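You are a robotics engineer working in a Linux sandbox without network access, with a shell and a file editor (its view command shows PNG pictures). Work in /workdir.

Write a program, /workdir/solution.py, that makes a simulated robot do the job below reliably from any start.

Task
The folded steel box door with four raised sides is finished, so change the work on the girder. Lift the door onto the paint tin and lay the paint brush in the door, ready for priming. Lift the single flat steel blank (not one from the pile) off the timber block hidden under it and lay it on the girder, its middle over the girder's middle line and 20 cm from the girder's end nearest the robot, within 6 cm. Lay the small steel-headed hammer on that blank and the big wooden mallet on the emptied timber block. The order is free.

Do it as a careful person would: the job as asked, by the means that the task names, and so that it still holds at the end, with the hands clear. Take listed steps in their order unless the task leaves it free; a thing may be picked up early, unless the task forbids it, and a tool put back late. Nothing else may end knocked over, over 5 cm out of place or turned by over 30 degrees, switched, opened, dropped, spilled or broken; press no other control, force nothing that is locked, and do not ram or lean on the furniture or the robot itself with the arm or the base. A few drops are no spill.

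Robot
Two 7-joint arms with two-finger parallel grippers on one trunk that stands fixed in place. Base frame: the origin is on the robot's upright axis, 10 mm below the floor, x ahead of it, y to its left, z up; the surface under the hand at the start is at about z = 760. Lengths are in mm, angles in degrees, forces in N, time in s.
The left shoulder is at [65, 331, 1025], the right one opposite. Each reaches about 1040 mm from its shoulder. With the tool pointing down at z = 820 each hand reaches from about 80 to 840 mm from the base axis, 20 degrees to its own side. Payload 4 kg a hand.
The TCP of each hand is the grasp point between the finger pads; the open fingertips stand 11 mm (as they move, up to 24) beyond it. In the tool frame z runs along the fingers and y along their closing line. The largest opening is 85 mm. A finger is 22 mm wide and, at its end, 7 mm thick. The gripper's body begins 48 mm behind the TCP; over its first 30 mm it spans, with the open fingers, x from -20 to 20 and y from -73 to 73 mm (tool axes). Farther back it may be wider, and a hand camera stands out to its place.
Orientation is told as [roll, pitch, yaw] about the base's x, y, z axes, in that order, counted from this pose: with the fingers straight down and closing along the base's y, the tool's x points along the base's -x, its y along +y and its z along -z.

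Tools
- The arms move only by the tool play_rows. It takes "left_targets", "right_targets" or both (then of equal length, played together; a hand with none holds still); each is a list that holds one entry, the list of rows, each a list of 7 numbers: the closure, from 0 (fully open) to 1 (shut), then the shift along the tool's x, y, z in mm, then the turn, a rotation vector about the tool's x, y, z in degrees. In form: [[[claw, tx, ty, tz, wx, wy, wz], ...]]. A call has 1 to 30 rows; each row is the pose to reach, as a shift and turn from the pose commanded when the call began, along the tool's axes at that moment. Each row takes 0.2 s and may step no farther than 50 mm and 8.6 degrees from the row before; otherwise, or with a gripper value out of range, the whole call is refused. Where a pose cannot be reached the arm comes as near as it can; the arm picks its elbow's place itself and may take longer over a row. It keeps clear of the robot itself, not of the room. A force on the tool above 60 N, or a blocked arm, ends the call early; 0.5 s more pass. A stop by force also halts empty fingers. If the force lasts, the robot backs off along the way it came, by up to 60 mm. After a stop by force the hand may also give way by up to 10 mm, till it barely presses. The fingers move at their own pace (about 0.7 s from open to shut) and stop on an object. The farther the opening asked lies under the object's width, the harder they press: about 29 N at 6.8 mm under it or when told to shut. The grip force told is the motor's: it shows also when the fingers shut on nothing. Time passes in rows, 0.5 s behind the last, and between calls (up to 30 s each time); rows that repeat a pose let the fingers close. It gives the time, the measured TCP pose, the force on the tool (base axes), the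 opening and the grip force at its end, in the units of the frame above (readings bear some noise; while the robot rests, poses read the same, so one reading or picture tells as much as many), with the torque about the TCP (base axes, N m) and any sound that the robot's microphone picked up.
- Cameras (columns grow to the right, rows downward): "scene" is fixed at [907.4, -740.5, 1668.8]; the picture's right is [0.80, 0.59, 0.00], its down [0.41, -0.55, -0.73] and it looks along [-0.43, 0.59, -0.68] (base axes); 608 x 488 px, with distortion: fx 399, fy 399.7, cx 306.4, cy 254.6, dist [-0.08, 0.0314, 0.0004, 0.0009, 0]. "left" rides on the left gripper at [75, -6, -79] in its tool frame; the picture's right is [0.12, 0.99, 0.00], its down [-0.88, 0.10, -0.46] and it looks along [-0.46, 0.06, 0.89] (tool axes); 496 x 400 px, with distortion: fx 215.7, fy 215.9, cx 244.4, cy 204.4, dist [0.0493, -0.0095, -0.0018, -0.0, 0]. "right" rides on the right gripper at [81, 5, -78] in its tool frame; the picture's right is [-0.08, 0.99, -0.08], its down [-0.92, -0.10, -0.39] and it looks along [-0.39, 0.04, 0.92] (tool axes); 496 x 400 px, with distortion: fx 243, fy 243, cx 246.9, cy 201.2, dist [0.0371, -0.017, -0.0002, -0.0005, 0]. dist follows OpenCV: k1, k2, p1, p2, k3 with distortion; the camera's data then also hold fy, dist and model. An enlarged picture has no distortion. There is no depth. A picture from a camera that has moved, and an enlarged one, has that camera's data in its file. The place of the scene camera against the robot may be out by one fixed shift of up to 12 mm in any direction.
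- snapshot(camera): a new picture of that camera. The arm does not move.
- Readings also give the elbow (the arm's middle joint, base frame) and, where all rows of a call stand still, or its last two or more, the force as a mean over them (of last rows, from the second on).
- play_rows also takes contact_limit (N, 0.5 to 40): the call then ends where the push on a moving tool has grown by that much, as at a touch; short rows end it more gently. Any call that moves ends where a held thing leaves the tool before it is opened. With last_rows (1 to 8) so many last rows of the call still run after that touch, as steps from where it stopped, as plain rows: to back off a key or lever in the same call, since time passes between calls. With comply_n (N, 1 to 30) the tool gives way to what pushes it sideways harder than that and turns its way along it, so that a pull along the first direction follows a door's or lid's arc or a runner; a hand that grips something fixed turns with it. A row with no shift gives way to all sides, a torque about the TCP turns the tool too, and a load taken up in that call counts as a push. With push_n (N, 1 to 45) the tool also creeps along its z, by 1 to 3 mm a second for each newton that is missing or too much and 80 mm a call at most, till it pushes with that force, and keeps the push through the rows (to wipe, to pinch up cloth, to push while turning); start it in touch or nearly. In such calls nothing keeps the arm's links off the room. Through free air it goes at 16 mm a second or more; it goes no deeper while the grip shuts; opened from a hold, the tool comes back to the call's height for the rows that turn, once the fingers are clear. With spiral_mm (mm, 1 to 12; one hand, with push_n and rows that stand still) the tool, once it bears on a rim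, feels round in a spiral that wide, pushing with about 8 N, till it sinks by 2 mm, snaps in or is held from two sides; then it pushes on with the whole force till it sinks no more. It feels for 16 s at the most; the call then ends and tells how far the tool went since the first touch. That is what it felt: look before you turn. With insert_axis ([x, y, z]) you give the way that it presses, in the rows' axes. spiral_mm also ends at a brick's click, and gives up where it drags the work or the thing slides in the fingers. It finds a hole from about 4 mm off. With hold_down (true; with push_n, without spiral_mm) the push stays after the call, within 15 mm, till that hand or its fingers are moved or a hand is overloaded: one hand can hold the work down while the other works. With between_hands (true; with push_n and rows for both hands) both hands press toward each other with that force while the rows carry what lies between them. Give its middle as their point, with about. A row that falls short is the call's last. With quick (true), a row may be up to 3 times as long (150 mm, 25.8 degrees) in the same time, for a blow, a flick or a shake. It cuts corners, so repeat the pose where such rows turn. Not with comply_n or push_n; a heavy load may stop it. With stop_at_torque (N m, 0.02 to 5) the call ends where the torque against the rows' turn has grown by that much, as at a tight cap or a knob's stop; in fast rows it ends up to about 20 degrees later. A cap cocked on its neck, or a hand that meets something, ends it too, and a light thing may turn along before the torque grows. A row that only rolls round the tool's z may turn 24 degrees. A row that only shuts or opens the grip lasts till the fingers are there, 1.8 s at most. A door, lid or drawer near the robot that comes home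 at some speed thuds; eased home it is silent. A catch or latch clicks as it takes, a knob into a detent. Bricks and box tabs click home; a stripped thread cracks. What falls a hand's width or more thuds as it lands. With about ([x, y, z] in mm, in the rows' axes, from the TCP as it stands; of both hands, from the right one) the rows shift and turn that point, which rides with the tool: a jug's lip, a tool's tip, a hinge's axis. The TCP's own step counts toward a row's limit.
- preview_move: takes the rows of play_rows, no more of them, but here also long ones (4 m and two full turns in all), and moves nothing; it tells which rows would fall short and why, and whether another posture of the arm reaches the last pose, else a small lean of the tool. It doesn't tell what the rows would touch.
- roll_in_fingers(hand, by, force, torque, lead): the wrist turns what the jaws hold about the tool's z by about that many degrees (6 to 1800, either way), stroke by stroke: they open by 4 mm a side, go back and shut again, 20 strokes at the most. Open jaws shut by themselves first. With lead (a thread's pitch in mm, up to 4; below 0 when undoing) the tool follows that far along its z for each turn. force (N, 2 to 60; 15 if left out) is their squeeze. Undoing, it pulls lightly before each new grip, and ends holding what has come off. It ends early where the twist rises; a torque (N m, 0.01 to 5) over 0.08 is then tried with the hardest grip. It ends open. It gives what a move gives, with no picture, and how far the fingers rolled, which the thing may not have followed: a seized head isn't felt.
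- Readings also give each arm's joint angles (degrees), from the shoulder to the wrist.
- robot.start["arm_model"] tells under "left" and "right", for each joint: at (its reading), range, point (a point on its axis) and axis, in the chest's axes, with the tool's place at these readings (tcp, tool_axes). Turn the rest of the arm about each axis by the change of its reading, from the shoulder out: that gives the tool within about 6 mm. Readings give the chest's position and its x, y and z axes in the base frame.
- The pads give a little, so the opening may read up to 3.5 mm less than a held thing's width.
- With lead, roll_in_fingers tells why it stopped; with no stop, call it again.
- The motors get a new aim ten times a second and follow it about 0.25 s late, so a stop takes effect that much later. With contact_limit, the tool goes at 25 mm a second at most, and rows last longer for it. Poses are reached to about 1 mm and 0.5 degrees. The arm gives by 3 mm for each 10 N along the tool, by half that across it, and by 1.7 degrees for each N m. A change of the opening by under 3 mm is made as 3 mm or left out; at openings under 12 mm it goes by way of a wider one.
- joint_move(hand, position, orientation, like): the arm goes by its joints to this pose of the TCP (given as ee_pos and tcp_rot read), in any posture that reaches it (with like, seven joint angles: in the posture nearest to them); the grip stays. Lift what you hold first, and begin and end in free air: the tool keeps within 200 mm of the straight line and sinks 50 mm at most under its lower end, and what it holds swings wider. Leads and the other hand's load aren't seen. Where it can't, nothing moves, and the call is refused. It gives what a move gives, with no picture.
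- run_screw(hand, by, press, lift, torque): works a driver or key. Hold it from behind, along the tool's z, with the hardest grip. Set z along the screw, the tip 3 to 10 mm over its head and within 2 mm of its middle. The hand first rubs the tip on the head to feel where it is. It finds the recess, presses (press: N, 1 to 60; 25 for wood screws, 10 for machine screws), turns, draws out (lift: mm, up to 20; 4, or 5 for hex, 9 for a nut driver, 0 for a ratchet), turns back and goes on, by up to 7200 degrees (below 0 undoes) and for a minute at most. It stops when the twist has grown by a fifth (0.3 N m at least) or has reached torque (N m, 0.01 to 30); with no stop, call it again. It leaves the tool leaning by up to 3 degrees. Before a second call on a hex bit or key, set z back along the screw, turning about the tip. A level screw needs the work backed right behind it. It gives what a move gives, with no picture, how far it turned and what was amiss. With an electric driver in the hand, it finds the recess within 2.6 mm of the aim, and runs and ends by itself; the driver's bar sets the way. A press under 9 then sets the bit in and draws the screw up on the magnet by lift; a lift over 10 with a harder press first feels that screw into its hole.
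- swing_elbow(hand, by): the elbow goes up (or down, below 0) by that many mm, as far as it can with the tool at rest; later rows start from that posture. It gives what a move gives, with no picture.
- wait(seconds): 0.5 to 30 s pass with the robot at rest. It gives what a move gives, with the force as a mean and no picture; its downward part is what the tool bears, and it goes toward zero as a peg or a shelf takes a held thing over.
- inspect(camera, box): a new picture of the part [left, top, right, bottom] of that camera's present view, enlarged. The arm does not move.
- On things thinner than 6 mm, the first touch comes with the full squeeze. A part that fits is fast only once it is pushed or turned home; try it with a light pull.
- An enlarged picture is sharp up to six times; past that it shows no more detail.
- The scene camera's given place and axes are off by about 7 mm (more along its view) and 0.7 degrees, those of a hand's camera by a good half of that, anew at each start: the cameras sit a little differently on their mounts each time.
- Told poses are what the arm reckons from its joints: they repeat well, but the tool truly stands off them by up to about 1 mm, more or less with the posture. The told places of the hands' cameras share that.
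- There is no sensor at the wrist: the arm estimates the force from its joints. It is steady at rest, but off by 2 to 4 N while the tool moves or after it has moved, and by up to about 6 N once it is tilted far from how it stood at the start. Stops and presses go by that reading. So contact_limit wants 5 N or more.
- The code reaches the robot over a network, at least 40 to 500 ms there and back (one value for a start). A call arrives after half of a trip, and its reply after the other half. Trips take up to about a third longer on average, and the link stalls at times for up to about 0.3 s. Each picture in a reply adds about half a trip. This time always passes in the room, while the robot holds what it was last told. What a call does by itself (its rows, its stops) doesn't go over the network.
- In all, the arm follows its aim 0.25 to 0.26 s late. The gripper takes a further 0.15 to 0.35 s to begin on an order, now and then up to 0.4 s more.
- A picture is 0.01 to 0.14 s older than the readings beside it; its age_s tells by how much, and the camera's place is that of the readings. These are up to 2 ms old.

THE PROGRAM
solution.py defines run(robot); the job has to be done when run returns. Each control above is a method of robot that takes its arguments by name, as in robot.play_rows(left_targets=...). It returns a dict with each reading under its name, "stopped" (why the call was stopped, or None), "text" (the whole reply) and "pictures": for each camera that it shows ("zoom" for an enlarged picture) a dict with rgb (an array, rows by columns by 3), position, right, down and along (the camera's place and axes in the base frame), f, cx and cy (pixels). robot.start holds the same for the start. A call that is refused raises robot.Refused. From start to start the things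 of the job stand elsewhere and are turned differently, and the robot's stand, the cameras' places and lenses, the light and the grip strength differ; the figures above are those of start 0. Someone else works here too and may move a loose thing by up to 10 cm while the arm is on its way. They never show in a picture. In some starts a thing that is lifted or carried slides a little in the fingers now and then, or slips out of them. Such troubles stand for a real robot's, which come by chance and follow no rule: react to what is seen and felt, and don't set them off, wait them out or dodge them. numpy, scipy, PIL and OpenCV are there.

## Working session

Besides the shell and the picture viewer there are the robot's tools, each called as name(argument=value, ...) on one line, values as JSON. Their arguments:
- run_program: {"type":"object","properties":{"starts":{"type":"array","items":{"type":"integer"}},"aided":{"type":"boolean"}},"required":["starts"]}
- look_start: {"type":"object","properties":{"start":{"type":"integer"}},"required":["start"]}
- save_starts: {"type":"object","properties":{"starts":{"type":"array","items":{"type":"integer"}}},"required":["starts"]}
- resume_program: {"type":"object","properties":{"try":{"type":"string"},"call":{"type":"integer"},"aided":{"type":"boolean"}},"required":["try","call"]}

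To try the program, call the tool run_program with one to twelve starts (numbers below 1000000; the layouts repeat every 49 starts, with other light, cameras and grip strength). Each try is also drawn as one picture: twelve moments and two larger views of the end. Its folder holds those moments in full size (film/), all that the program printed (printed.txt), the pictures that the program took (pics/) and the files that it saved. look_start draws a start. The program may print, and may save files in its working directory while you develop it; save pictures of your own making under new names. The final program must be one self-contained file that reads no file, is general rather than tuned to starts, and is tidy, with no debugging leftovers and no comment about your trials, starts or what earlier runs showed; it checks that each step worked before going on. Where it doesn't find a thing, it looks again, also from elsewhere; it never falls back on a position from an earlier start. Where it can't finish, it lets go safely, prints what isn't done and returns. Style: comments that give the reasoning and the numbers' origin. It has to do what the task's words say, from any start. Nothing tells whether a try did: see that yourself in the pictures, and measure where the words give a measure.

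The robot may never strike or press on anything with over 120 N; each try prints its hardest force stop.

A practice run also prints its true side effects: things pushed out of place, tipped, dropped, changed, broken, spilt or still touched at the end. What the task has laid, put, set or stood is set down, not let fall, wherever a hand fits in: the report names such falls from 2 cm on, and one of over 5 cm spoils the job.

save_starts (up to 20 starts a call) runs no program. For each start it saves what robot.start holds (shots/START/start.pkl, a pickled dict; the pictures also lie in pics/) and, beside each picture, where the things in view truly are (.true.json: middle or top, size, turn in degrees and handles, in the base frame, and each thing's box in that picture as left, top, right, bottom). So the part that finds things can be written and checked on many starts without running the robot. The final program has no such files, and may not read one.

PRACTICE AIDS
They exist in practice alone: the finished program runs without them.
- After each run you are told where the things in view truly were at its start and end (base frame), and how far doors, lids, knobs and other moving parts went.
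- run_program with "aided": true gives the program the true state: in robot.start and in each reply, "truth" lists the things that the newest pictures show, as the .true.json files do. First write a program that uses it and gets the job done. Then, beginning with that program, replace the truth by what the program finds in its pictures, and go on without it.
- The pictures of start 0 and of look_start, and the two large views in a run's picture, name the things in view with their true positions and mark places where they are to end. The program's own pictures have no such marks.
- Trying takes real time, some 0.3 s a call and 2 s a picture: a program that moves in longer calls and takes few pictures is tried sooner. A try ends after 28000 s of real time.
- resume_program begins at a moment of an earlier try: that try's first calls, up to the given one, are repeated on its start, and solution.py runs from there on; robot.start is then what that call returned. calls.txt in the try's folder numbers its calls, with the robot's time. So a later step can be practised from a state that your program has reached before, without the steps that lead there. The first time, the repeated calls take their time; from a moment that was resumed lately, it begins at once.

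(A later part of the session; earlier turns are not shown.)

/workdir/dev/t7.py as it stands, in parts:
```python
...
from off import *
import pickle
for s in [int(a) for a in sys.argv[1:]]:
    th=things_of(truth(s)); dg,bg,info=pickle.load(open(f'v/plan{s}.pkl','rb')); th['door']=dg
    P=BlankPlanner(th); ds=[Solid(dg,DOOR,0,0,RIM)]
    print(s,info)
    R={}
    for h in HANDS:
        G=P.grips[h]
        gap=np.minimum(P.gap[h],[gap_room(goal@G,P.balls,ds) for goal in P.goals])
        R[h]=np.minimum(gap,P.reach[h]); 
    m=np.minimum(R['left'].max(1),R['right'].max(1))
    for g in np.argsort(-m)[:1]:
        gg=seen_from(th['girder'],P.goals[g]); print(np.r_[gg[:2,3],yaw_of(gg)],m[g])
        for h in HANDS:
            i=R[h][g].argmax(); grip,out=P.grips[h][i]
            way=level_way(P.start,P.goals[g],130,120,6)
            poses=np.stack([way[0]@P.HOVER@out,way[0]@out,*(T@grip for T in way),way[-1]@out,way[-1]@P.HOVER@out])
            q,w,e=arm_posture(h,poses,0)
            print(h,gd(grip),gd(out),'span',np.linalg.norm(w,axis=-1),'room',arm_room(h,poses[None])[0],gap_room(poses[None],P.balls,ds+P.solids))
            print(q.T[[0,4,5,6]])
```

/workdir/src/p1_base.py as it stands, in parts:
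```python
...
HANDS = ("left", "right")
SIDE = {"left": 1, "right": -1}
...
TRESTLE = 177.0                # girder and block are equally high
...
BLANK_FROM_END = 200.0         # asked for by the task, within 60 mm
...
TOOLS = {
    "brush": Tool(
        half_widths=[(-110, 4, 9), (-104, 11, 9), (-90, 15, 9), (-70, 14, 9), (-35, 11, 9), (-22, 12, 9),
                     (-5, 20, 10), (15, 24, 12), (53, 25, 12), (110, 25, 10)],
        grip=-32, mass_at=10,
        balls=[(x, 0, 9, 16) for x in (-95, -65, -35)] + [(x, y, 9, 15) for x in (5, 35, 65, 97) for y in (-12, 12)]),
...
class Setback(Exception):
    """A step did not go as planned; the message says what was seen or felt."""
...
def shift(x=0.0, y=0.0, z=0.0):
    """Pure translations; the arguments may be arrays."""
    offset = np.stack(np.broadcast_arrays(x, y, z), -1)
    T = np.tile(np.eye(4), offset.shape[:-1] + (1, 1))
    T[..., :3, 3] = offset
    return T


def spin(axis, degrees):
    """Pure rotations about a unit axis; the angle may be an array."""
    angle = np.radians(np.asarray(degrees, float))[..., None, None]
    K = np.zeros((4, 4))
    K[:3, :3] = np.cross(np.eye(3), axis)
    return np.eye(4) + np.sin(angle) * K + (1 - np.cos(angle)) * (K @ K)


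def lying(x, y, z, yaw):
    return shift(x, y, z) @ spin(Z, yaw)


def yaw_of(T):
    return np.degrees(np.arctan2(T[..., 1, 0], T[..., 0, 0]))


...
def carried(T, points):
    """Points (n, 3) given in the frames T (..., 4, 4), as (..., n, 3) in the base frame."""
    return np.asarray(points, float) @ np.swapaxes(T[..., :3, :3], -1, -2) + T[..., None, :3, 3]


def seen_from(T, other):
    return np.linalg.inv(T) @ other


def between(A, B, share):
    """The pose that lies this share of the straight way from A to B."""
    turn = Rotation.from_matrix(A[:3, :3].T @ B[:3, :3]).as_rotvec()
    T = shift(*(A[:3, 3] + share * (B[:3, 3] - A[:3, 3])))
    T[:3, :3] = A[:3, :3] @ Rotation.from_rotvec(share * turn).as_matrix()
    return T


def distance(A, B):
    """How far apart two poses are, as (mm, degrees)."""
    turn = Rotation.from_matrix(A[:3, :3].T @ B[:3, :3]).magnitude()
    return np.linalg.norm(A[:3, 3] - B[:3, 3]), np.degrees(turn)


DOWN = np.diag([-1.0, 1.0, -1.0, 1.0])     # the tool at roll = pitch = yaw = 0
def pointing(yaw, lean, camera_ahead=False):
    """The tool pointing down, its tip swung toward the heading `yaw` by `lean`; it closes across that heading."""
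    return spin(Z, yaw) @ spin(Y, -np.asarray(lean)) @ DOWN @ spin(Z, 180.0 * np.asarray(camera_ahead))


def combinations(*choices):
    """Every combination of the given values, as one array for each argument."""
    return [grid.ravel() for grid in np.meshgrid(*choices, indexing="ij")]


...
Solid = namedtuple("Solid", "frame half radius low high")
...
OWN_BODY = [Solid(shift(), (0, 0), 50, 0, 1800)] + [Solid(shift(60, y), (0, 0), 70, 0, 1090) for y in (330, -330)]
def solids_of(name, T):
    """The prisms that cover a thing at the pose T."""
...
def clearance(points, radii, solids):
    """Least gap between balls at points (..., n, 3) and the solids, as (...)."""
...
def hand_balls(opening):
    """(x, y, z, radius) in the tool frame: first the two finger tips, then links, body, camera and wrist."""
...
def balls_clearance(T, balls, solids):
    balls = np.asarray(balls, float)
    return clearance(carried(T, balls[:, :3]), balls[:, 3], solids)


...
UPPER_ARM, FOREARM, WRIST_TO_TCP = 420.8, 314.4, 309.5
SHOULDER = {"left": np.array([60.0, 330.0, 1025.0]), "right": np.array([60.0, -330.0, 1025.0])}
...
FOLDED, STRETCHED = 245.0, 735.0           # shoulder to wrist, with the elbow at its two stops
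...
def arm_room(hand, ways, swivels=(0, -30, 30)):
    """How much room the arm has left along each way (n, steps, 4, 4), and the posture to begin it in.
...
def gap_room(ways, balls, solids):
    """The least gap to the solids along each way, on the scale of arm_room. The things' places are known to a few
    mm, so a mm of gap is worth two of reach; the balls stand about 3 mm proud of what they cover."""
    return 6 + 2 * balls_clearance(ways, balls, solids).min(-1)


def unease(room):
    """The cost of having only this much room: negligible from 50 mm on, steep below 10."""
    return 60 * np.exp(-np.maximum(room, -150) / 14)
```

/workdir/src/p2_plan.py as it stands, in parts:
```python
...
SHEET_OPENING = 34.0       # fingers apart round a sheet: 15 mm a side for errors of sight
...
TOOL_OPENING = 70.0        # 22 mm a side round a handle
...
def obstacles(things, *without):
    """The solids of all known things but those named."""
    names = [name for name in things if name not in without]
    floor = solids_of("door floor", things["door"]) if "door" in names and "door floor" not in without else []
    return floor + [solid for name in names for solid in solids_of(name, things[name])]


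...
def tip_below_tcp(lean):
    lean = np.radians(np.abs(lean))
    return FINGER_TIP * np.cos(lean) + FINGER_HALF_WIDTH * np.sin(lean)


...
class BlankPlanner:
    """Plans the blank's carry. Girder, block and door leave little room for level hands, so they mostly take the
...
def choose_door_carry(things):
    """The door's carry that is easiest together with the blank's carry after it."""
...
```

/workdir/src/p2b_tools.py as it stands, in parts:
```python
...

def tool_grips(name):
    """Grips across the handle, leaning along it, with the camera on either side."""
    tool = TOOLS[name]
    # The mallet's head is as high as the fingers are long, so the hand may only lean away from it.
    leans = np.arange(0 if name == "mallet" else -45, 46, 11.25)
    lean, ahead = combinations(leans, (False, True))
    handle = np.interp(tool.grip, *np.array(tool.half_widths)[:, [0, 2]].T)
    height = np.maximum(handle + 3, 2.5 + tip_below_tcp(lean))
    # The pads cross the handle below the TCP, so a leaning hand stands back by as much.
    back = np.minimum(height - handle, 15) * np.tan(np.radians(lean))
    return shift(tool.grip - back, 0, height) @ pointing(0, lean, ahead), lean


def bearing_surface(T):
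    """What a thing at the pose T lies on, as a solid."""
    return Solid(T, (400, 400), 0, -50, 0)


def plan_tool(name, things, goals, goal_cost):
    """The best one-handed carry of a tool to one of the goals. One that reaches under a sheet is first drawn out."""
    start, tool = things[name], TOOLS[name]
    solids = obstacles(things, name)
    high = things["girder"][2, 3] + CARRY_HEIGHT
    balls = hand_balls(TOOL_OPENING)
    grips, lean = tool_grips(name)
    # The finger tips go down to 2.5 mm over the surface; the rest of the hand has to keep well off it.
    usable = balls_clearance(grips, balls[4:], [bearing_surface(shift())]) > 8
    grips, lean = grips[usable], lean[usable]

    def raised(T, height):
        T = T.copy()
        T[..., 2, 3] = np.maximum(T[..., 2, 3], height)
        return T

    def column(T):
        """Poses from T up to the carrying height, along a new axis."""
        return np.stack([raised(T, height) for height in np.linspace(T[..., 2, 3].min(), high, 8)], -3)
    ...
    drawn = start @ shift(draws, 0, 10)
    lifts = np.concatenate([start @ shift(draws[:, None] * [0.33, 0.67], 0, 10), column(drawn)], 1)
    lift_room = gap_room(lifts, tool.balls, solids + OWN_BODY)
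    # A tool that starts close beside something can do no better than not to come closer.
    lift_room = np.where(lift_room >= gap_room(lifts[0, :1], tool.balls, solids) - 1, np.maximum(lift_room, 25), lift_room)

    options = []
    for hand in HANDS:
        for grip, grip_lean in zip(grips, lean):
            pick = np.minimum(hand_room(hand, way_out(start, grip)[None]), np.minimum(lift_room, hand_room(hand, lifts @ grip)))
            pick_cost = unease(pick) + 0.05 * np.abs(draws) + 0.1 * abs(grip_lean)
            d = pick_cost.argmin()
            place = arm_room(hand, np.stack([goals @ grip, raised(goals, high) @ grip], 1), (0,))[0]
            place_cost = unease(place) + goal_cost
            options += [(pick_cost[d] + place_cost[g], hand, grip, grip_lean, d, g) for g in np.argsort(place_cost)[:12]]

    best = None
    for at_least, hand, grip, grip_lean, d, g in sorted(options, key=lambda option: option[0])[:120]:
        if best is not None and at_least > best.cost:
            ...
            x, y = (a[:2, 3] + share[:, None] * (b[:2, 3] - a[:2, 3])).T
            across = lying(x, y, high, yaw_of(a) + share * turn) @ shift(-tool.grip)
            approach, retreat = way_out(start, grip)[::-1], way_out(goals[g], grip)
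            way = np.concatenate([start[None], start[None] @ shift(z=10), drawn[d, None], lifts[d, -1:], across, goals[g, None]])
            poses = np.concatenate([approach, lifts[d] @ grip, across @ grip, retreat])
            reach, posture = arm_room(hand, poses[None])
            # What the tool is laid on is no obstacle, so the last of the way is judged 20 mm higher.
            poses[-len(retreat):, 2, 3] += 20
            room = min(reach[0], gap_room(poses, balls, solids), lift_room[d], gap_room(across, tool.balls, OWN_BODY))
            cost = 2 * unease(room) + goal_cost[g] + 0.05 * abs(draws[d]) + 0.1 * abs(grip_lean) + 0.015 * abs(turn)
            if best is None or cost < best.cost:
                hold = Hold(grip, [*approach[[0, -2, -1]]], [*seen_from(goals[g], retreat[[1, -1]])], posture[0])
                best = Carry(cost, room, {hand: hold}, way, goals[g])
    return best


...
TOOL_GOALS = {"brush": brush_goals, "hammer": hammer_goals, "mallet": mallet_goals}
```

```bash
cd /workdir; python - <<'EOF'
p='src/p2b_tools.py'; s=open(p).read()
i=s.index("def tool_grips"); j=s.index("def bearing_surface")
s=s[:i]+'''def tool_grips(name):
    """Grips across the handle, leaning along it, with the camera on either side; and what each costs."""
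    tool, thick = TOOLS[name], name == "mallet"
    # Only the mallet's handle lies high enough for a hand that leans sideways, and only its head is in the way.
    lean, sideways, farther, ahead = combinations(np.arange(-45, 46, 11.25), (0, -14, 14) if thick else (0,),
                                                  (0, 20) if thick else (0,), (False, True))
    handle = np.interp(tool.grip, *np.array(tool.half_widths)[:, [0, 2]].T)
    height = np.maximum(handle + 3, 2.5 + tip_below_tcp(lean))
    # The pads cross the handle below the TCP, so a leaning hand stands back by as much.
    back = np.minimum(height - handle, 15) * np.tan(np.radians(lean))
    grips = shift(tool.grip - back - farther, 0, height) @ spin(X, sideways) @ pointing(0, lean, ahead)
    # The finger tips go down to 2.5 mm over the surface; the rest of the hand has to keep well off it.
    balls = hand_balls(TOOL_OPENING)
    usable = balls_clearance(grips, balls[4:], [Solid(shift(), (400, 400), 0, -50, 0)]) > 8
    if thick:
        usable &= balls_clearance(grips, balls, solids_of(name, shift())[:1]) > 0
    return grips[usable], (0.1 * np.abs(lean) + 0.5 * np.abs(sideways) + farther)[usable]


'''+s[s.index("def plan_tool"):]
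s=s.replace('''    grips, lean = tool_grips(name)
    # The finger tips go down to 2.5 mm over the surface; the rest of the hand has to keep well off it.
    usable = balls_clearance(grips, balls[4:], [bearing_surface(shift())]) > 8
    grips, lean = grips[usable], lean[usable]
''','')
s=s.replace("for grip, grip_lean in zip(grips, lean):","for grip, grip_cost in zip(*tool_grips(name)):")
s=s.replace("0.1 * abs(grip_lean)","grip_cost").replace("grip_lean","grip_cost")
s=s.replace("gap_room(across, tool.balls, OWN_BODY))","gap_room(across, tool.balls, solids + OWN_BODY))")
s+='''

def parking_goals(name, *arrangements):
    """Free places on the table between the arms, out from under the sheets in each of these arrangements."""
    x, y, yaw = combinations(np.arange(240, 441, 40.0), np.arange(-240, 241, 40.0), np.arange(0, 360, 30.0))
    goals = lying(x, y, arrangements[0]["girder"][2, 3], yaw) @ shift(-TOOLS[name].grip)
    shadows = [solid._replace(low=-300) for things in arrangements for solid in obstacles(things, name)]
    # The robot's stand hides the table up to x = 200.
    shadows.append(Solid(shift(), (200, 1000), 0, 0, 2000))
    room = np.minimum(gap_room(goals, TOOLS[name].balls, shadows) if False else 6 + 2 * clearance(carried(goals, np.array(TOOLS[name].balls)[:, :3]), np.array(TOOLS[name].balls)[:, 3], shadows),
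                      clearance(carried(goals, [(TOOLS[name].grip, 0, 30)]), 70, shadows[:-1]))
    cost = 2 * unease(room - 20) + 0.0003 * (y - (120 if name == "mallet" else 0)) ** 2
    best = np.argsort(cost)[:60]
    return goals[best], cost[best]
'''
s=s.replace('''    room = np.minimum(gap_room(goals, TOOLS[name].balls, shadows) if False else 6 + 2 * clearance(carried(goals, np.array(TOOLS[name].balls)[:, :3]), np.array(TOOLS[name].balls)[:, 3], shadows),
                      clearance(carried(goals, [(TOOLS[name].grip, 0, 30)]), 70, shadows[:-1]))
''','''    room = np.minimum(gap_room(goals[:, None], TOOLS[name].balls, shadows),
                      balls_clearance(goals, [(TOOLS[name].grip, 0, 30, 60)], shadows[:-1]))
''')
open(p,'w').write(s)
EOF
cat > src/p4_arms.py <<'EOF'


# ---------------------------------------------------------------- moving
TRAVEL_HEIGHT = 380.0      # over the table; joint_move may sink 50 mm, and a level hand reaches 69 mm lower still
TOUCH = 9.0                # N; the force reading wanders by up to 4 N while the tool moves


def eased(poses, step, reach):
    """Shares of each leg of a way, about `step` mm a row at most, starting and ending gently.

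    A turn counts as the way of a point `reach` mm from the axis. Gives (leg, share) for each row."""
    lengths = [max(mm, reach * np.radians(degrees), 1e-3) for mm, degrees in poses]
    ends = np.r_[0, np.cumsum(lengths)]
    rows = int(np.ceil(ends[-1] / step))
    speed = np.minimum(1, np.minimum(np.arange(1, rows + 3), np.arange(rows + 2, 0, -1)) / 3)
    gone = ends[-1] * np.cumsum(speed) / speed.sum()
    legs = np.minimum(np.searchsorted(ends, gone) - 1, len(lengths) - 1)
    return [(leg, (at - ends[leg]) / lengths[leg]) for leg, at in zip(legs, gone)]


class Arms:
    """Moves the hands along absolute poses, on top of the robot's relative rows."""

    def __init__(self, robot):
        self.robot = robot
        self.readings = robot.start
        self.closure = {hand: 1 - min(self.width(hand) / 85, 1) for hand in HANDS}

    def pose(self, hand):
        T = shift(*self.readings[f"{hand}_ee_pos"])
        T[:3, :3] = Rotation.from_euler("xyz", self.readings[f"{hand}_tcp_rot"], degrees=True).as_matrix()
        return T @ DOWN

    def width(self, hand):
        return self.readings[f"{hand}_grip_width"]

    def call(self, control, **arguments):
        try:
            self.readings = getattr(self.robot, control)(**arguments)
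        except self.robot.Refused as refusal:
            raise Setback(f"{control} was refused: {refusal}") from None
        return self.readings["stopped"]

    def play(self, rows, **options):
        """Play one pose a row for each hand; gives why it stopped early, or None.

        Rows count from the commanded pose, which a stop or a load moves off. Counting them from the measured
        pose brings the hand back to where it is wanted."""
        count = len(next(iter(rows.values())))
        for first in range(0, count, 30):
            targets = {}
            for hand, poses in rows.items():
                steps = seen_from(self.pose(hand), np.array(poses[first:first + 30]))
                turns = Rotation.from_matrix(steps[:, :3, :3]).as_rotvec(degrees=True)
                targets[f"{hand}_targets"] = [np.c_[np.full(len(steps), self.closure[hand]), steps[:, :3, 3], turns].tolist()]
            stopped = self.call("play_rows", **targets, **options)
            if stopped:
                return stopped
        return None

    def follow(self, ways, step=40, **options):
        """Move the hands together through their poses; gives why they stopped early, or None."""
        ways = {hand: [self.pose(hand), *way] for hand, way in ways.items()}
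        legs = np.max([[distance(a, b) for a, b in zip(way, way[1:])] for way in ways.values()], 0)
        rows = eased(legs, step, 320)       # 40 mm are then 7.2 degrees, of the 8.6 that a row may turn
        return self.play({hand: [between(way[leg], way[leg + 1], share) for leg, share in rows]
                          for hand, way in ways.items()}, **options)

    def move(self, ways, step=40, **options):
        """Like follow, but it has to get there."""
        stopped = self.follow(ways, step, **options)
        self.expect({hand: way[-1] for hand, way in ways.items()}, stopped)

    def creep(self, ways):
        """Move close by things: slowly, and ending at the first touch."""
        self.move(ways, 15, contact_limit=TOUCH)

    def expect(self, poses, stopped):
        if stopped:
            raise Setback(f"the move was stopped: {stopped}")
        for hand, pose in poses.items():
            mm, degrees = distance(self.pose(hand), pose)
            if mm > 10 or degrees > 5:
                raise Setback(f"the {hand} hand fell short by {mm:.0f} mm and {degrees:.0f} degrees")

    def bear(self, way, grips, step, **options):
        """Take a held thing through its poses, so that the hands keep their places on it."""
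        rows = eased([distance(a, b) for a, b in zip(way, way[1:])], step, 320)
        poses = [between(way[leg], way[leg + 1], share) for leg, share in rows]
        return self.play({hand: [T @ grip for T in poses] for hand, grip in grips.items()}, **options)

    def set_opening(self, hands, opening):
        for hand in hands:
            self.closure[hand] = 1 - opening / 85
        self.play({hand: [self.pose(hand)] * 2 for hand in hands})

    def travel(self, hand, pose, height, posture=None):
        """Go by the joints to a pose in free air, by way of this height, ending in the given posture."""
        if posture is None:
            posture = arm_room(hand, pose[None, None])[1][0]
        start, end = (aloft(hand, T, height) for T in (self.pose(hand), pose))
        if distance(start, self.pose(hand))[0] > 25:
            self.move({hand: [start]})
        orientation = Rotation.from_matrix((end @ DOWN)[:3, :3]).as_euler("xyz", degrees=True)
        stopped = self.call("joint_move", hand=hand, position=end[:3, 3].tolist(), orientation=orientation.tolist(),
                            like=posture.tolist())
        self.expect({hand: end}, stopped)
        if distance(end, pose)[0] > 1:
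            self.move({hand: [pose]})


def aloft(hand, T, height):
    """The pose raised to this height, and moved toward or from the shoulder as far as keeps it well in reach."""
    T = shift(z=max(height - T[2, 3], 0)) @ T
    wrist = T[:3, 3] - WRIST_TO_TCP * T[:3, 2] - SHOULDER[hand]
    out = np.hypot(*wrist[:2])
    nearest, farthest = (np.sqrt(max(span ** 2 - wrist[2] ** 2, 0)) for span in (FOLDED + 30, STRETCHED - 25))
    return shift(*(wrist[:2] / out * (np.clip(out, nearest, farthest) - out))) @ T
EOF
cat > src/p5_job.py <<'EOF'


# ---------------------------------------------------------------- the job
ORDER = ("door", "blank", "brush", "hammer", "mallet")
WORDS = {"door": "the door on the tin", "blank": "the blank on the girder", "brush": "the brush in the door",
         "hammer": "the hammer on the blank", "mallet": "the mallet on the block"}
NEEDS = {"door": None, "blank": "door", "brush": "door", "hammer": "blank", "mallet": "blank"}
EASY = 18.0                # room that is worth no detour to improve on


class Job:
    def __init__(self, robot):
        self.arms = Arms(robot)
        self.eyes = Eyes(self.arms)
        self.things = self.eyes.things

    @property
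    def table(self):
        return self.eyes.table

    def rest(self, hand):
        """Out of the other arm's way, high on its own side."""
        pose = shift(330, 520 * SIDE[hand], self.table + 400) @ DOWN
        if distance(self.arms.pose(hand), pose)[0] > 20:
            self.arms.travel(hand, pose, self.table + TRAVEL_HEIGHT)

    def take(self, name, carry, opening):
        arms, holds = self.arms, carry.holds
        for hand in HANDS:
            if hand not in holds:
                self.rest(hand)
        for hand, hold in holds.items():
            arms.closure[hand] = 1 - opening / 85
            arms.travel(hand, hold.approach[0], self.table + TRAVEL_HEIGHT, hold.posture)
            dbg(arms, 'hover', hand, hold.posture)
        arms.set_opening(holds, opening)
        self.eyes.confirm(name, holds)
        arms.creep({hand: hold.approach[1:2] for hand, hold in holds.items()})
        arms.creep({hand: hold.approach[2:] for hand, hold in holds.items()})
        dbg(arms, 'in', *holds)
        arms.set_opening(holds, 0)
        dbg(arms, 'shut', *holds)

    def carry(self, name, carry):
        arms, holds, way = self.arms, carry.holds, carry.way
        opening = TOOL_OPENING if name in TOOLS else SHEET_OPENING
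        print(name, 'room %.0f' % carry.room, *holds)
        self.take(name, carry, opening)
        grips = {hand: seen_from(way[0], arms.pose(hand)) for hand in holds}
        top = int(np.argmax(way[:, 2, 3] > way[:, 2, 3].max() - 1))
        for leg, step in ((way[:top + 1], 10), (way[top:-1], 25), ([way[-2], shift(z=25) @ way[-1]], 15)):
            stopped = arms.bear(leg, grips, step)
            dbg(arms, 'leg', *holds)
            arms.expect({hand: leg[-1] @ grip for hand, grip in grips.items()}, stopped)
        stopped = arms.bear([shift(z=25) @ way[-1], shift(z=-3) @ way[-1]], grips, 3, contact_limit=TOUCH)
        dbg(arms, 'down ' + str(stopped), *holds)
        ends = {hand: arms.pose(hand) @ np.linalg.inv(holds[hand].grip) for hand in holds}
        if distance(way[-1], carry.goal)[0] > 1:
            arms.set_opening(["left"], opening)
            arms.creep({"left": [way[-1] @ holds["left"].retreat[0]]})
            arms.bear([way[-1], carry.goal], {"right": grips["right"]}, 5)
            dbg(arms, 'slid', 'right')
            holds = {"right": holds["right"]}
        arms.set_opening(holds, opening)
        arms.creep({hand: [carry.goal @ hold.retreat[0]] for hand, hold in holds.items()})
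        if len(next(iter(holds.values())).retreat) > 1:
            arms.move({hand: [carry.goal @ T for T in hold.retreat[1:]] for hand, hold in holds.items()}, 20)
        self.things[name] = carry.goal
        self.eyes.find(name)
        print(name, 'off goal', seen_from(carry.goal, self.things[name])[:3, 3].round(), round(yaw_of(seen_from(carry.goal, self.things[name]))))

    def plan(self, name, things):
        if name == "door":
            return choose_door_carry(things)
        if name == "blank":
            return BlankPlanner(things).plan(things["door"])
        return plan_tool(name, things, *TOOL_GOALS[name](things))

    def park_in_time(self, tools, after):
        """Move those tools to a free place now that would be hard to take once the things lie as in `after`."""
        for name in tools:
            later = self.plan(name, after)
            if later.room < EASY:
                now = plan_tool(name, self.things, *parking_goals(name, self.things, after))
                print('park?', name, later.room, now.room)
                if now.room > later.room + 5:
                    self.carry(name, now)
                    after[name] = self.things[name]

    def do(self, name):
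        carry = self.plan(name, self.things)
        if name in ("door", "blank"):
            after = dict(self.things, **{name: carry.goal})
            if name == "door":
                after["blank"] = self.things["girder"] @ shift(BLANK_FROM_END, 0, TRESTLE)
            before = dict(self.things)
            self.park_in_time(("brush", "hammer") if name == "door" else ("mallet",), after)
            if any(before[tool] is not self.things[tool] for tool in TOOLS):
                carry = self.plan(name, self.things)
        self.carry(name, carry)


def run(robot):
    job = Job(robot)
    for name in ORDER:
        try:
            job.do(name)
        except Setback as setback:
            print(name, 'SETBACK', setback)
            dbg(job.arms, 'end', *HANDS)
            return
    for hand in HANDS:
        job.rest(hand)
EOF
cat > dev/p3_truth.py <<'EOF'


np.set_printoptions(precision=1, suppress=True, linewidth=200)
NAMES = {'door':('folded box door',90),'blank':('sheet metal blank',90),'block':('timber block',90),'tin':('paint tin',0),'brush':('paint brush',0),'hammer':('ball-pein hammer',0),'mallet':('wooden mallet',0)}
VERBOSE = True
def dbg(arms, tag, *hands):
    if not VERBOSE: return
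    l = arms.readings
    extra = [h for h in hands if not isinstance(h, str)]
    for h in hands:
        if isinstance(h, str):
            print(f"  {tag} t={l['t']:.0f} {h[0]} F={np.round(l[h+'_wrist_force']).astype(int).tolist()} T={l[h+'_ft_torque']} w={l[h+'_grip_width']} g={l[h+'_finger_force']:.0f}" + (f" q={[int(x) for x in l[h+'_joint angles']]}" if tag in('hover','end') else ''), *[np.round(e).astype(int).tolist() for e in extra])
class Eyes:
    def __init__(self, arms):
        self.arms = arms; self.things = {}; self.raw = {}
        self.take(arms.robot.start)
        self.table = self.raw['steel girder']['foot_top_z'][0]
        for k in NAMES: self.put(k)
        self.things['girder'] = self.things['door'] @ shift(-170, 0, -177)
    def take(self, rep):
        for t in rep.get('truth') or []: self.raw[t['name']] = t
    def put(self, k):
        n, dy = NAMES[k]; t = self.raw[n]
        z = {'door': t['centre'][2] - 1, 'blank': t['centre'][2] - 1, 'brush': t['centre'][2] - 9, 'hammer': t['centre'][2] - 12, 'mallet': t['centre'][2] - 32}.get(k, self.table)
        if abs(z - self.table) < 4: z = self.table
        self.things[k] = lying(*t['centre'][:2], z, t['yaw'] + dy)
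    def find(self, name):
        self.take(self.arms.robot.snapshot(camera='scene')); self.put(name); print('   tilt', self.raw[NAMES[name][0]]['tilt'])
    def confirm(self, name, hands):
        old = dict(self.things)
        for h in hands: self.take(self.arms.robot.snapshot(camera=h))
        self.put(name)
        if distance(old[name], self.things[name])[0] > 5: raise Setback('moved %s' % (distance(old[name], self.things[name]),))
EOF
cat > mk.sh <<'EOF'
#!/bin/bash
cd /workdir
if [ "$1" = truth ]; then cat src/p1_base.py src/p2_plan.py src/p2b_tools.py dev/p3_truth.py src/p4_arms.py src/p5_job.py > solution.py
else cat src/p*.py > solution.py; fi
python -c "import ast;ast.parse(open('solution.py').read())" && wc -l solution.py
EOF
chmod +x mk.sh; ./mk.sh truth
```

```text
908 solution.py
```

run_program(starts=[0], aided=true)

```text
start 0: the program ran to its end; ended at 300 s after 92 calls; force stops 0; side effects: none; picture: runs/007_start0/film.png
truly, at the start (base frame, mm): folded box door middle [687.0, 143.0, 937.0], turned -87.0 degrees; paint tin middle [786.0, -303.0, 838.0], turned 175.0 degrees; paint brush middle [317.0, 219.0, 768.0], turned -92.0 degrees; sheet metal blank middle [567.0, 517.0, 937.0], turned -87.0 degrees; steel girder middle [1321.0, 179.0, 848.0], turned -87.0 degrees; ball-pein hammer middle [446.0, -400.0, 771.0], turned 103.0 degrees; wooden mallet middle [353.0, 553.0, 791.0], turned -104.0 degrees; timber block middle [567.0, 517.0, 848.0], turned -87.0 degrees; lock end hem of the folded box door middle [519.0, 134.0, 977.0], turned to 172.0 degrees (shut 0.0, open 90.0); lock end flange of the folded box door middle [518.0, 134.0, 960.0], turned to 90.0 degrees (shut 0.0, open 90.0); right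 side hem of the folded box door middle [694.0, 5.0, 977.0], turned to 172.0 degrees (shut 0.0, open 90.0); lock end hem of the seventh blank middle [347.0, 506.0, 937.0], turned to 0.0 degrees (shut 0.0, open 90.0); lock end flange of the seventh blank middle [376.0, 508.0, 937.0], turned to 0.0 degrees (shut 0.0, open 90.0); right side flange of the folded box door middle [694.0, 4.0, 960.0], turned to 90.0 degrees (shut 0.0, open 90.0); right side hem of the seventh blank middle [577.0, 327.0, 937.0], turned to 0.0 degrees (shut 0.0, open 90.0); right side flange of the seventh blank middle [576.0, 356.0, 937.0], turned to 0.0 degrees (shut 0.0, open 90.0)
truly, at the end (base frame, mm): folded box door middle [787.0, -302.0, 918.0], turned -103.0 degrees; paint tin middle [786.0, -303.0, 838.0], turned 175.0 degrees; paint brush middle [787.0, -303.0, 927.0], turned -148.0 degrees; sheet metal blank middle [732.0, 131.0, 937.0], turned -87.0 degrees; steel girder middle [1321.0, 179.0, 848.0], turned -87.0 degrees; ball-pein hammer middle [743.0, 122.0, 949.0], turned 168.0 degrees; wooden mallet middle [622.0, 513.0, 961.0], turned -180.0 degrees; timber block middle [567.0, 518.0, 848.0], turned -87.0 degrees; lock end hem of the folded box door middle [624.0, -263.0, 958.0], turned to 172.0 degrees (shut 0.0, open 90.0); lock end flange of the folded box door middle [623.0, -263.0, 941.0], turned to 90.0 degrees (shut 0.0, open 90.0)
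truly, parts that move: lock end hem of the folded box door turns from 0 (shut) to 90 (open) degrees: 172 at the start, 172 to 172 on the way, 172 at the end; lock end flange of the folded box door turns from 0 (shut) to 90 (open) degrees: 90 at the start, 90 to 90 on the way, 90 at the end; right side hem of the folded box door turns from 0 (shut) to 90 (open) degrees: 172 at the start, 172 to 172 on the way, 172 at the end; lock end hem of the seventh blank turns from 0 (shut) to 90 (open) degrees: 0 at the start, 0 to 0 on the way, -0 at the end; lock end flange of the seventh blank turns from 0 (shut) to 90 (open) degrees: 0 at the start, 0 to 0 on the way, -0 at the end; right side flange of the folded box door turns from 0 (shut) to 90 (open) degrees: 90 at the start, 90 to 90 on the way, 90 at the end; right side hem of the seventh blank turns from 0 (shut) to 90 (open) degrees: 0 at the start, 0 to 0 on the way, -0 at the end; right side flange of the seventh blank turns from 0 (shut) to 90 (open) degrees: 0 at the start, 0 to 0 on the way, 0 at the end
.2] w=33.9 g=0
  shut t=97 l F=[-2, 0, 1] T=[-0.1, 0.28, 0.25] w=1.1 g=22
  shut t=97 r F=[0, 2, 1] T=[0.36, -0.4, -0.4] w=1.1 g=22
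  leg t=100 l F=[-3, 2, -4] T=[0.02, 1.02, 0.25] w=1.7 g=23
  leg t=100 r F=[1, 2, -5] T=[0.24, 0.51, -0.19] w=1.7 g=23
  leg t=104 l F=[1, 3, -4] T=[-0.08, 1.03, 0.4] w=1.7 g=23
  leg t=104 r F=[-2, 2, -5] T=[0.16, 0.32, -0.08] w=1.7 g=23
  leg t=106 l F=[-1, 3, -3] T=[0.16, 1.19, 0.56] w=1.7 g=23
  leg t=106 r F=[-1, 1, -2] T=[-0.23, 0.61, -0.08] w=1.7 g=23
  down None t=110 l F=[-2, 1, 4] T=[0.29, 0.95, 0.65] w=1.1 g=23
  down None t=110 r F=[2, 3, 2] T=[-0.11, 0.07, -0.01] w=1.1 g=22
   tilt 0
blank off goal [0. 2. 0.] 0
brush room 61 right
  hover t=143 r F=[2, 1, 2] T=[-0.31, 0.44, 0.19] w=70.0 g=0 q=[45, 22, -13, 90, -18, 38, 42] [56, 22, 0, 91, -27, 41, 49]
  in t=156 r F=[0, 2, -2] T=[0.1, 0.1, 0.41] w=70.0 g=0
  shut t=157 r F=[2, 2, -2] T=[0.02, 0.24, 0.33] w=26.0 g=29
  leg t=164 r F=[2, 1, -2] T=[0.0, 0.29, 0.17] w=26.0 g=29
  leg t=171 r F=[-1, 0, -1] T=[-0.1, -0.18, -0.14] w=26.0 g=29
  leg t=174 r F=[0, 3, -1] T=[-0.28, -0.08, -0.41] w=26.0 g=28
  down None t=177 r F=[0, 3, 3] T=[-0.54, 0.13, -0.14] w=26.0 g=29
   tilt 0
brush off goal [1. 1. 0.] 0
hammer room 61 left
  hover t=206 l F=[-2, 0, 0] T=[-0.09, -0.23, 0.32] w=70.0 g=0 q=[47, 35, -11, 68, -7, 44, 25] [54, 35, 0, 69, -18, 45, 32]
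  in t=219 l F=[-2, 0, -1] T=[-0.21, -0.21, 0.34] w=70.0 g=0
  shut t=221 l F=[-2, 0, -1] T=[-0.2, -0.25, 0.36] w=20.7 g=29
  leg t=228 l F=[-2, 0, -3] T=[0.15, -0.06, 0.21] w=20.7 g=29
  leg t=234 l F=[-3, 1, -4] T=[-0.13, 0.01, 0.01] w=20.4 g=29
  leg t=236 l F=[-2, 2, -2] T=[-0.24, -0.12, 0.0] w=20.4 g=29
  down None t=238 l F=[-4, 2, 3] T=[-0.41, -0.24, 0.11] w=20.4 g=28
   tilt 1
hammer off goal [-0.  1.  0.] 0
mallet room 69 left
  hover t=253 l F=[0, 0, 0] T=[0.17, -0.15, -0.04] w=70.8 g=0 q=[-20, 3, 10, 105, 0, 71, -45] [-30, 3, 0, 106, 0, 71, -46]
  in t=265 l F=[-2, 0, -1] T=[-0.03, -0.35, -0.01] w=70.8 g=0
  shut t=267 l F=[-2, 0, -1] T=[-0.21, -0.48, 0.01] w=26.3 g=28
  leg t=273 l F=[-1, 1, -9] T=[-0.1, -0.3, -0.06] w=26.3 g=28
  leg t=278 l F=[-2, 0, -8] T=[0.06, -0.44, -0.07] w=26.3 g=29
  leg t=280 l F=[2, 1, 0] T=[-0.23, -0.08, 0.07] w=26.3 g=29
  down stopped in row 10 (left hand): the force on the tool changed by as much as was asked; the commanded pose now lies on the row's line, as far along as the tool got t=283 l F=[-1, 0, -6] T=[-0.1, -0.11, 0.02] w=26.3 g=29
   tilt 9
mallet off goal [-0.  2. -0.] -1
```

View /workdir/runs/007_start0/film.png

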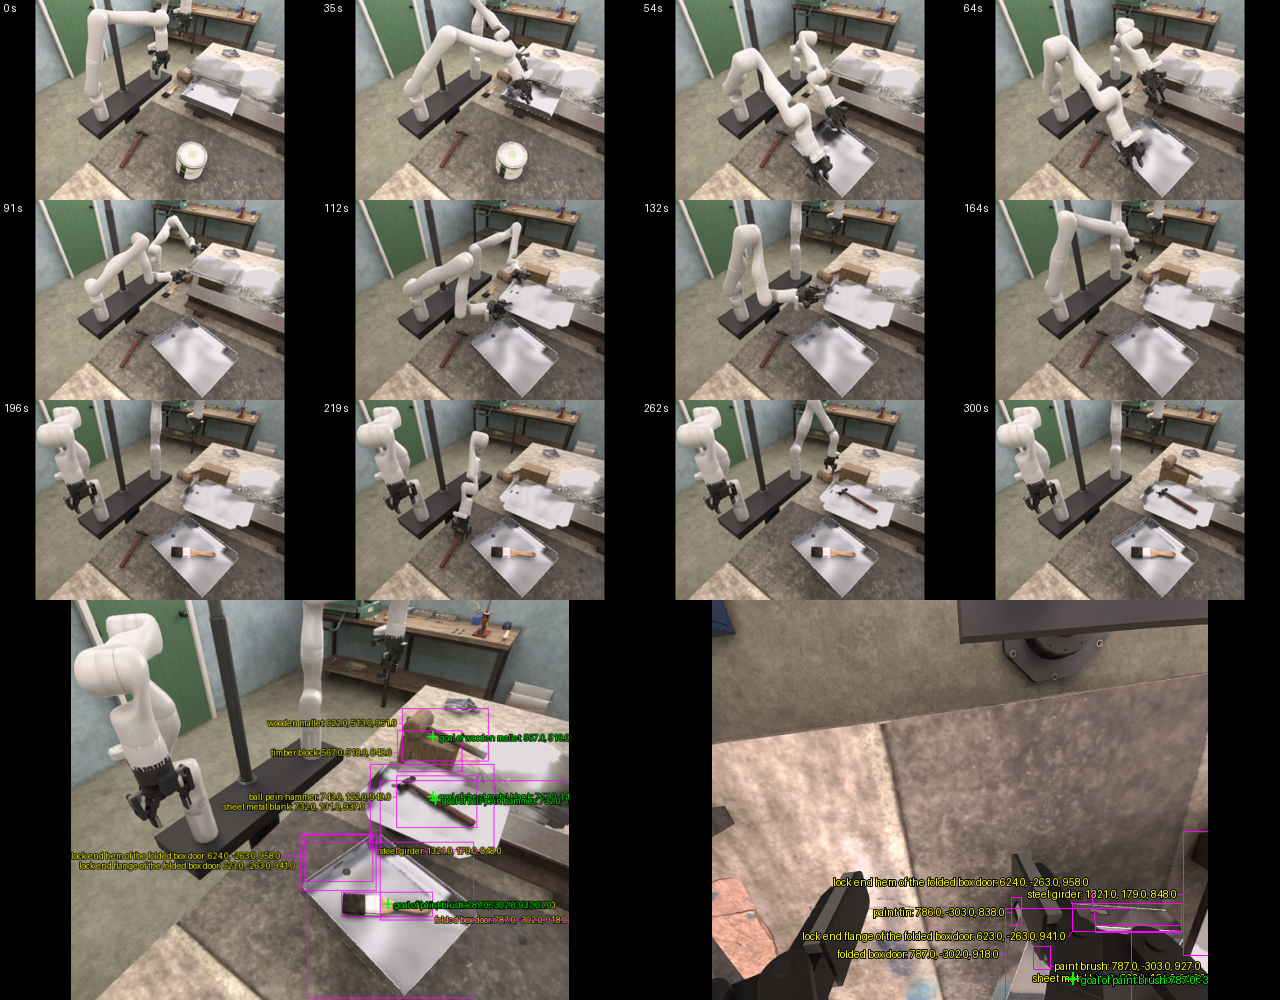

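```bash
cd /workdir; head -36 runs/007_start0/printed.txt
```

```text
door room 51 left right
  hover t=19 l F=[-2, 0, 0] T=[-0.03, -0.08, -0.04] w=34.4 g=0 q=[32, -1, 17, 125, 50, 17, -62] [16, -1, 0, 125, 48, 18, -60]
  hover t=31 r F=[2, 1, 1] T=[-0.38, 0.12, -0.12] w=34.4 g=0 q=[41, 33, 8, 69, 18, 48, -41] [37, 33, 0, 69, 25, 50, -46]
  in t=39 l F=[-2, 0, 1] T=[-0.09, 0.06, -0.13] w=34.4 g=0
  in t=39 r F=[0, 1, 0] T=[-0.16, 0.0, -0.12] w=34.4 g=0
  shut t=40 l F=[-2, -1, 1] T=[0.3, 0.21, -0.05] w=2.5 g=25
  shut t=40 r F=[0, 2, 1] T=[-0.49, -0.28, -0.23] w=2.5 g=24
  leg t=42 l F=[-1, -1, -4] T=[0.25, 0.0, -0.29] w=2.5 g=24
  leg t=42 r F=[1, 4, -4] T=[-0.49, 0.37, -0.43] w=2.5 g=24
  leg t=47 l F=[1, -3, -4] T=[0.43, 0.4, 0.37] w=2.8 g=29
  leg t=47 r F=[-2, 5, -5] T=[-0.78, -0.37, -0.21] w=2.0 g=24
  leg t=48 l F=[-1, -2, -4] T=[0.22, 0.36, 0.08] w=2.5 g=25
  leg t=48 r F=[1, 3, -3] T=[-0.14, -0.09, -0.29] w=2.5 g=23
  down None t=52 l F=[-3, 0, -4] T=[0.21, -0.1, -0.19] w=2.8 g=29
  down None t=52 r F=[2, 4, 2] T=[-0.28, 0.11, -0.38] w=2.0 g=24
   tilt 0
door off goal [1. 1. 0.] 0
blank room 26 left right
  hover t=74 l F=[-3, 3, 2] T=[0.09, 0.39, 0.2] w=33.9 g=0 q=[-103, 55, -35, 80, -45, 103, 36] [-104, 55, -37, 81, -44, 102, 35]
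  hover t=83 r F=[2, 2, -2] T=[0.12, -0.17, -0.17] w=33.9 g=0 q=[68, 38, -2, 110, -31, -63, -73] [70, 38, 0, 111, -31, -63, -75]
  in t=95 l F=[-3, 1, 1] T=[0.02, 0.36, 0.28] w=33.9 g=0
  in t=95 r F=[0, 2, 0] T=[-0.02, -0.18, -0.2] w=33.9 g=0
  shut t=97 l F=[-2, 0, 1] T=[-0.1, 0.28, 0.25] w=1.1 g=22
  shut t=97 r F=[0, 2, 1] T=[0.36, -0.4, -0.4] w=1.1 g=22
  leg t=100 l F=[-3, 2, -4] T=[0.02, 1.02, 0.25] w=1.7 g=23
  leg t=100 r F=[1, 2, -5] T=[0.24, 0.51, -0.19] w=1.7 g=23
  leg t=104 l F=[1, 3, -4] T=[-0.08, 1.03, 0.4] w=1.7 g=23
  leg t=104 r F=[-2, 2, -5] T=[0.16, 0.32, -0.08] w=1.7 g=23
  leg t=106 l F=[-1, 3, -3] T=[0.16, 1.19, 0.56] w=1.7 g=23
  leg t=106 r F=[-1, 1, -2] T=[-0.23, 0.61, -0.08] w=1.7 g=23
  down None t=110 l F=[-2, 1, 4] T=[0.29, 0.95, 0.65] w=1.1 g=23
  down None t=110 r F=[2, 3, 2] T=[-0.11, 0.07, -0.01] w=1.1 g=22
   tilt 0
blank off goal [0. 2. 0.] 0
brush room 61 right
  hover t=143 r F=[2, 1, 2] T=[-0.31, 0.44, 0.19] w=70.0 g=0 q=[45, 22, -13, 90, -18, 38, 42] [56, 22, 0, 91, -27, 41, 49]
```

```bash
cd /workdir; cat > src/p3a_views.py <<'EOF'


# ---------------------------------------------------------------- where to look from
NOMINAL_TABLE = 750.0      # the task gives about 760, and the robot's stand differs by 10 mm either way
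# The hand cameras sit 78 mm beside the fingers and 79 behind the TCP. The fingers fill the lower third of the
# picture; the middle of the rest lies 12 degrees from the tool's z, toward the fingers.
CAMERA = np.array([78.0, 0.0, -79.0])
SIGHT = np.array([-np.sin(np.radians(12)), 0, np.cos(np.radians(12))])


def looking(target, span, yaw, lean, ahead=False):
    """The tool pose whose camera has the target `span` mm away, amid the free part of its picture."""
    back = -np.asarray(span, float)[..., None] * SIGHT - CAMERA
    return shift(*target) @ pointing(yaw, lean, ahead) @ shift(*np.moveaxis(back, -1, 0))


# Views that together cover all that the arms can reach, as (target with its height over the table, span, yaw,
# lean, camera ahead). Each hand sees the bare table from several sides, which calibrates its camera.
SURVEY = {
    "right": [((430, -80, 0), 520, 55, 5, False), ((720, -20, 200), 430, 25, 20, False),
              ((730, -440, 100), 500, -10, 20, False), ((430, -300, 0), 520, 0, 15, True),
              ((420, -420, 0), 520, -25, 0, False)],
    "left": [((400, 100, 0), 520, -50, 5, False), ((720, 150, 200), 450, -20, 20, False),
             ((640, 480, 177), 450, 10, 12, False), ((380, 350, 0), 540, 0, 12, True),
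             ((450, 400, 0), 560, 20, 12, False)],
}


def fresh_view(target, table, solids, earlier, poses_now):
    """The hand and pose that see the target best, from another side than the earlier cameras did."""
    span, yaw, lean, ahead = combinations((380, 450, 520), np.arange(-120, 121, 20.0), (0, 12, 24, 36), (False, True))
    poses = looking(target, span, yaw, lean, ahead)
    poses, span = (values[poses[:, 2, 3] >= table + TRAVEL_HEIGHT - 20] for values in (poses, span))
    rays = (carried(poses, [CAMERA])[:, 0] - target) / span[:, None]
    hidden = clearance(target + rays[:, None] * np.arange(70, 350, 15.0)[:, None], 10, solids) < 0
    cost = 100 * hidden + 0.03 * span + 0.3 * np.degrees(np.arccos(rays[:, 2]))
    for position in earlier:
        apart = np.degrees(np.arccos(np.clip(rays @ (position - target) / np.linalg.norm(position - target), -1, 1)))
        cost += 2 * np.maximum(28 - apart, 0)
    choices = []
    for hand in HANDS:
        way = np.linalg.norm(poses[:, :3, 3] - poses_now[hand][:3, 3], axis=-1)
        turn = np.linalg.norm(poses[:, :3, :3] - poses_now[hand][:3, :3], axis=(1, 2))
        total = cost + unease(arm_room(hand, poses[:, None], (0,))[0]) + 0.02 * way + 3 * turn
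        choices.append((total.min(), hand, poses[total.argmin()]))
    return min(choices, key=lambda choice: choice[0])[1:]
EOF
python - <<'EOF'
p='/workdir/dev/p3_truth.py'; s=open(p).read()
s=s[:s.index("class Eyes")]+'''import pickle
class Eyes:
    def __init__(self, arms):
        self.arms = arms; self.things = {}; self.raw = {}; self.log = []; self.table = NOMINAL_TABLE
        self.take(arms.robot.start)
        self.table = self.raw['steel girder']['foot_top_z'][0]
        for k in NAMES: self.put(k)
        self.things['girder'] = self.things['door'] @ shift(-170, 0, -177)
        for h in HANDS: self.note('start', h, arms.robot.start)
        self.note('start', 'scene', arms.robot.start)
    def note(self, tag, h, rep):
        pic = dict(rep['pictures'][h]); pic['rgb'] = cv2.imencode('.png', pic['rgb'])[1]
        self.log.append(dict(tag=tag, hand=h, pic=pic, poses={k: self.arms.pose(k) for k in HANDS}, widths={k: self.arms.width(k) for k in HANDS},
                             raw={k: v for k, v in self.raw.items() if 'moves' not in v}, girder=self.things['girder']))
        pickle.dump(self.log, open('log.pkl', 'wb'))
    def snap(self, tag, h):
        rep = self.arms.robot.snapshot(camera=h); self.take(rep); self.note(tag, h, rep)
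    def survey(self):
        for hand in ('right', 'left'):
            self.arms.rest('left' if hand == 'right' else 'right', NOMINAL_TABLE)
            self.arms.closure[hand] = 0
            for (x, y, h), *rest in SURVEY[hand]:
                self.arms.travel(hand, looking((x, y, NOMINAL_TABLE + h), *rest), NOMINAL_TABLE + TRAVEL_HEIGHT)
                self.snap('survey', hand)
        for k in NAMES: self.put(k)
    def take(self, rep):
        for t in rep.get('truth') or []: self.raw[t['name']] = t
    def put(self, k):
        n, dy = NAMES[k]; t = self.raw[n]
        z = {'door': t['centre'][2] - 1, 'blank': t['centre'][2] - 1, 'brush': t['centre'][2] - 9, 'hammer': t['centre'][2] - 12, 'mallet': t['centre'][2] - 32}.get(k, self.table)
        if abs(z - self.table) < 4: z = self.table
        self.things[k] = lying(*t['centre'][:2], z, t['yaw'] + dy)
    def views(self, name, n=2):
        earlier = []
        target = (self.things[name] @ [0, 0, {'girder': 177, 'block': 177, 'tin': 158}.get(name, 10), 1])[:3]
        for i in range(n):
            hand, pose = fresh_view(target, self.table, obstacles(self.things, name), earlier, {h: self.arms.pose(h) for h in HANDS})
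            self.arms.rest('left' if hand == 'right' else 'right', self.table)
            self.arms.travel(hand, pose, self.table + TRAVEL_HEIGHT - 20)
            self.snap('find ' + name, hand); earlier.append(carried(pose, [CAMERA])[0])
    def find(self, name):
        self.views(name)
        self.put(name); print('   tilt', self.raw[NAMES[name][0]]['tilt'])
        if name == 'door': self.views('girder')
        if name == 'blank': self.views('block')
    def confirm(self, name, hands):
        old = dict(self.things)
        for h in hands: self.snap('confirm ' + name, h)
        self.put(name)
        if distance(old[name], self.things[name])[0] > 5: raise Setback('moved %s' % (distance(old[name], self.things[name]),))
'''
s=s.replace("VERBOSE = True","VERBOSE = True\nLINES = []").replace("""            print(f"  {tag} t=""","""            print(file=open('dbg.txt', 'a'), *[f"  {tag} t=""").replace("*[np.round(e).astype(int).tolist() for e in extra])","*[np.round(e).astype(int).tolist() for e in extra]])")
open(p,'w').write(s)
p='/workdir/src/p4_arms.py'; s=open(p).read()
s=s.replace('''

def aloft(''','''
    def rest(self, hand, table):
        """Out of the other arm's way, high on its own side."""
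        pose = shift(330, 520 * SIDE[hand], table + 400) @ DOWN
        if distance(self.pose(hand), pose)[0] > 20:
            self.travel(hand, pose, table + TRAVEL_HEIGHT)


def aloft(''')
open(p,'w').write(s)
p='/workdir/src/p5_job.py'; s=open(p).read()
i=s.index("    def rest(self"); j=s.index("    def take(")
s=s[:i]+s[j:]
s=s.replace("self.rest(hand)","arms.rest(hand, self.table)").replace("job.rest(hand)","job.arms.rest(hand, job.table)")
s=s.replace("    job = Job(robot)\n","    job = Job(robot)\n    job.eyes.survey()\n")
s=s.replace("""        for leg, step in ((way[:top + 1], 10), (way[top:-1], 25), ([way[-2], shift(z=25) @ way[-1]], 15)):
""","""        for leg, step in ((way[:top + 1], 10), (way[top:-1], 25), ([way[-2], shift(z=25) @ way[-1]], 15)):
            if name == 'door' and step == 25: self.eyes.snap('held door', 'right')
""")
s=s.replace("grips, 3, contact_limit=TOUCH)","grips, 3, contact_limit=TOUCH + (8 if name == 'mallet' else 3))")
s=s.replace("""        try:
            job.do(name)
        except Setback as setback:
            print(name, 'SETBACK', setback)
""","""        try:
            for attempt in range(2):
                try:
                    job.do(name); break
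                except Setback as setback:
                    if 'moved' not in str(setback) or attempt: raise
                    print(name, setback)
        except Setback as setback:
            print(name, 'SETBACK', setback)
""")
open(p,'w').write(s)
EOF
sed -i 's#src/p2b_tools.py dev/p3_truth.py#src/p2b_tools.py src/p3a_views.py dev/p3_truth.py#' mk.sh; ./mk.sh truth; OMP_NUM_THREADS=1 python - <<'EOF'
exec(open('/workdir/solution.py').read())
for h in HANDS:
    for (x,y,z),*r in SURVEY[h]:
        T=looking((x,y,750+z),*r); print(h,T[:3,3],arm_room(h,T[None,None]))
EOF
```

```text
991 solution.py
left [ 356.6  151.7 1175.4] (array([59.4]), array([[ 103.1,   16.8,   98.6,   81.9,  -20.3,   96.6, -137.7]]))
left [ 590.2  197.2 1284.1] (array([27.6]), array([[  28.1,   27.3,   43. ,   33.2,  151.3, -104.9,   16. ]]))
left [ 551.1  464.3 1277. ] (array([6.6]), array([[ -29.4,   28.4,  -41.1,   29.7, -156.3, -114. ,   -3.9]]))
left [ 320.1  350.  1196.5] (array([84.4]), array([[ -5.8, -15.2,   0. ,  92.7,  -1.2,  90.6,   5.7]]))
left [ 323.1  353.8 1200.5] (array([58.9]), array([[ 59.9, -20.4,  34.1,  91.3,  20.1,  96.7, 137.3]]))
right [ 391.3 -135.2 1175.4] (array([64.]), array([[  28.7,    6.6,    0. ,   76. ,   -2.2,   92.9, -153.9]]))
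right [ 604.4  -73.9 1267.1] (array([4.8]), array([[  19.4,   37. ,  -34.5,   16.4, -151.8, -108.9,   -5.1]]))
right [ 567.9 -411.4 1226.5] (array([60.4]), array([[ -44.6,   21.3,  -61.4,   59.7, -154.1,  -89.6,  -17.6]]))
right [ 347.9 -300.  1172.8] (array([109.4]), array([[  8.2, -14. ,   0. ,  97. ,   2.1,  82.2,  -8.2]]))
right [ 392.7 -407.3 1179.6] (array([44.6]), array([[-77.2,  17.2, -89.1,  77.7,  17.6, 101.4, 146.7]]))
```

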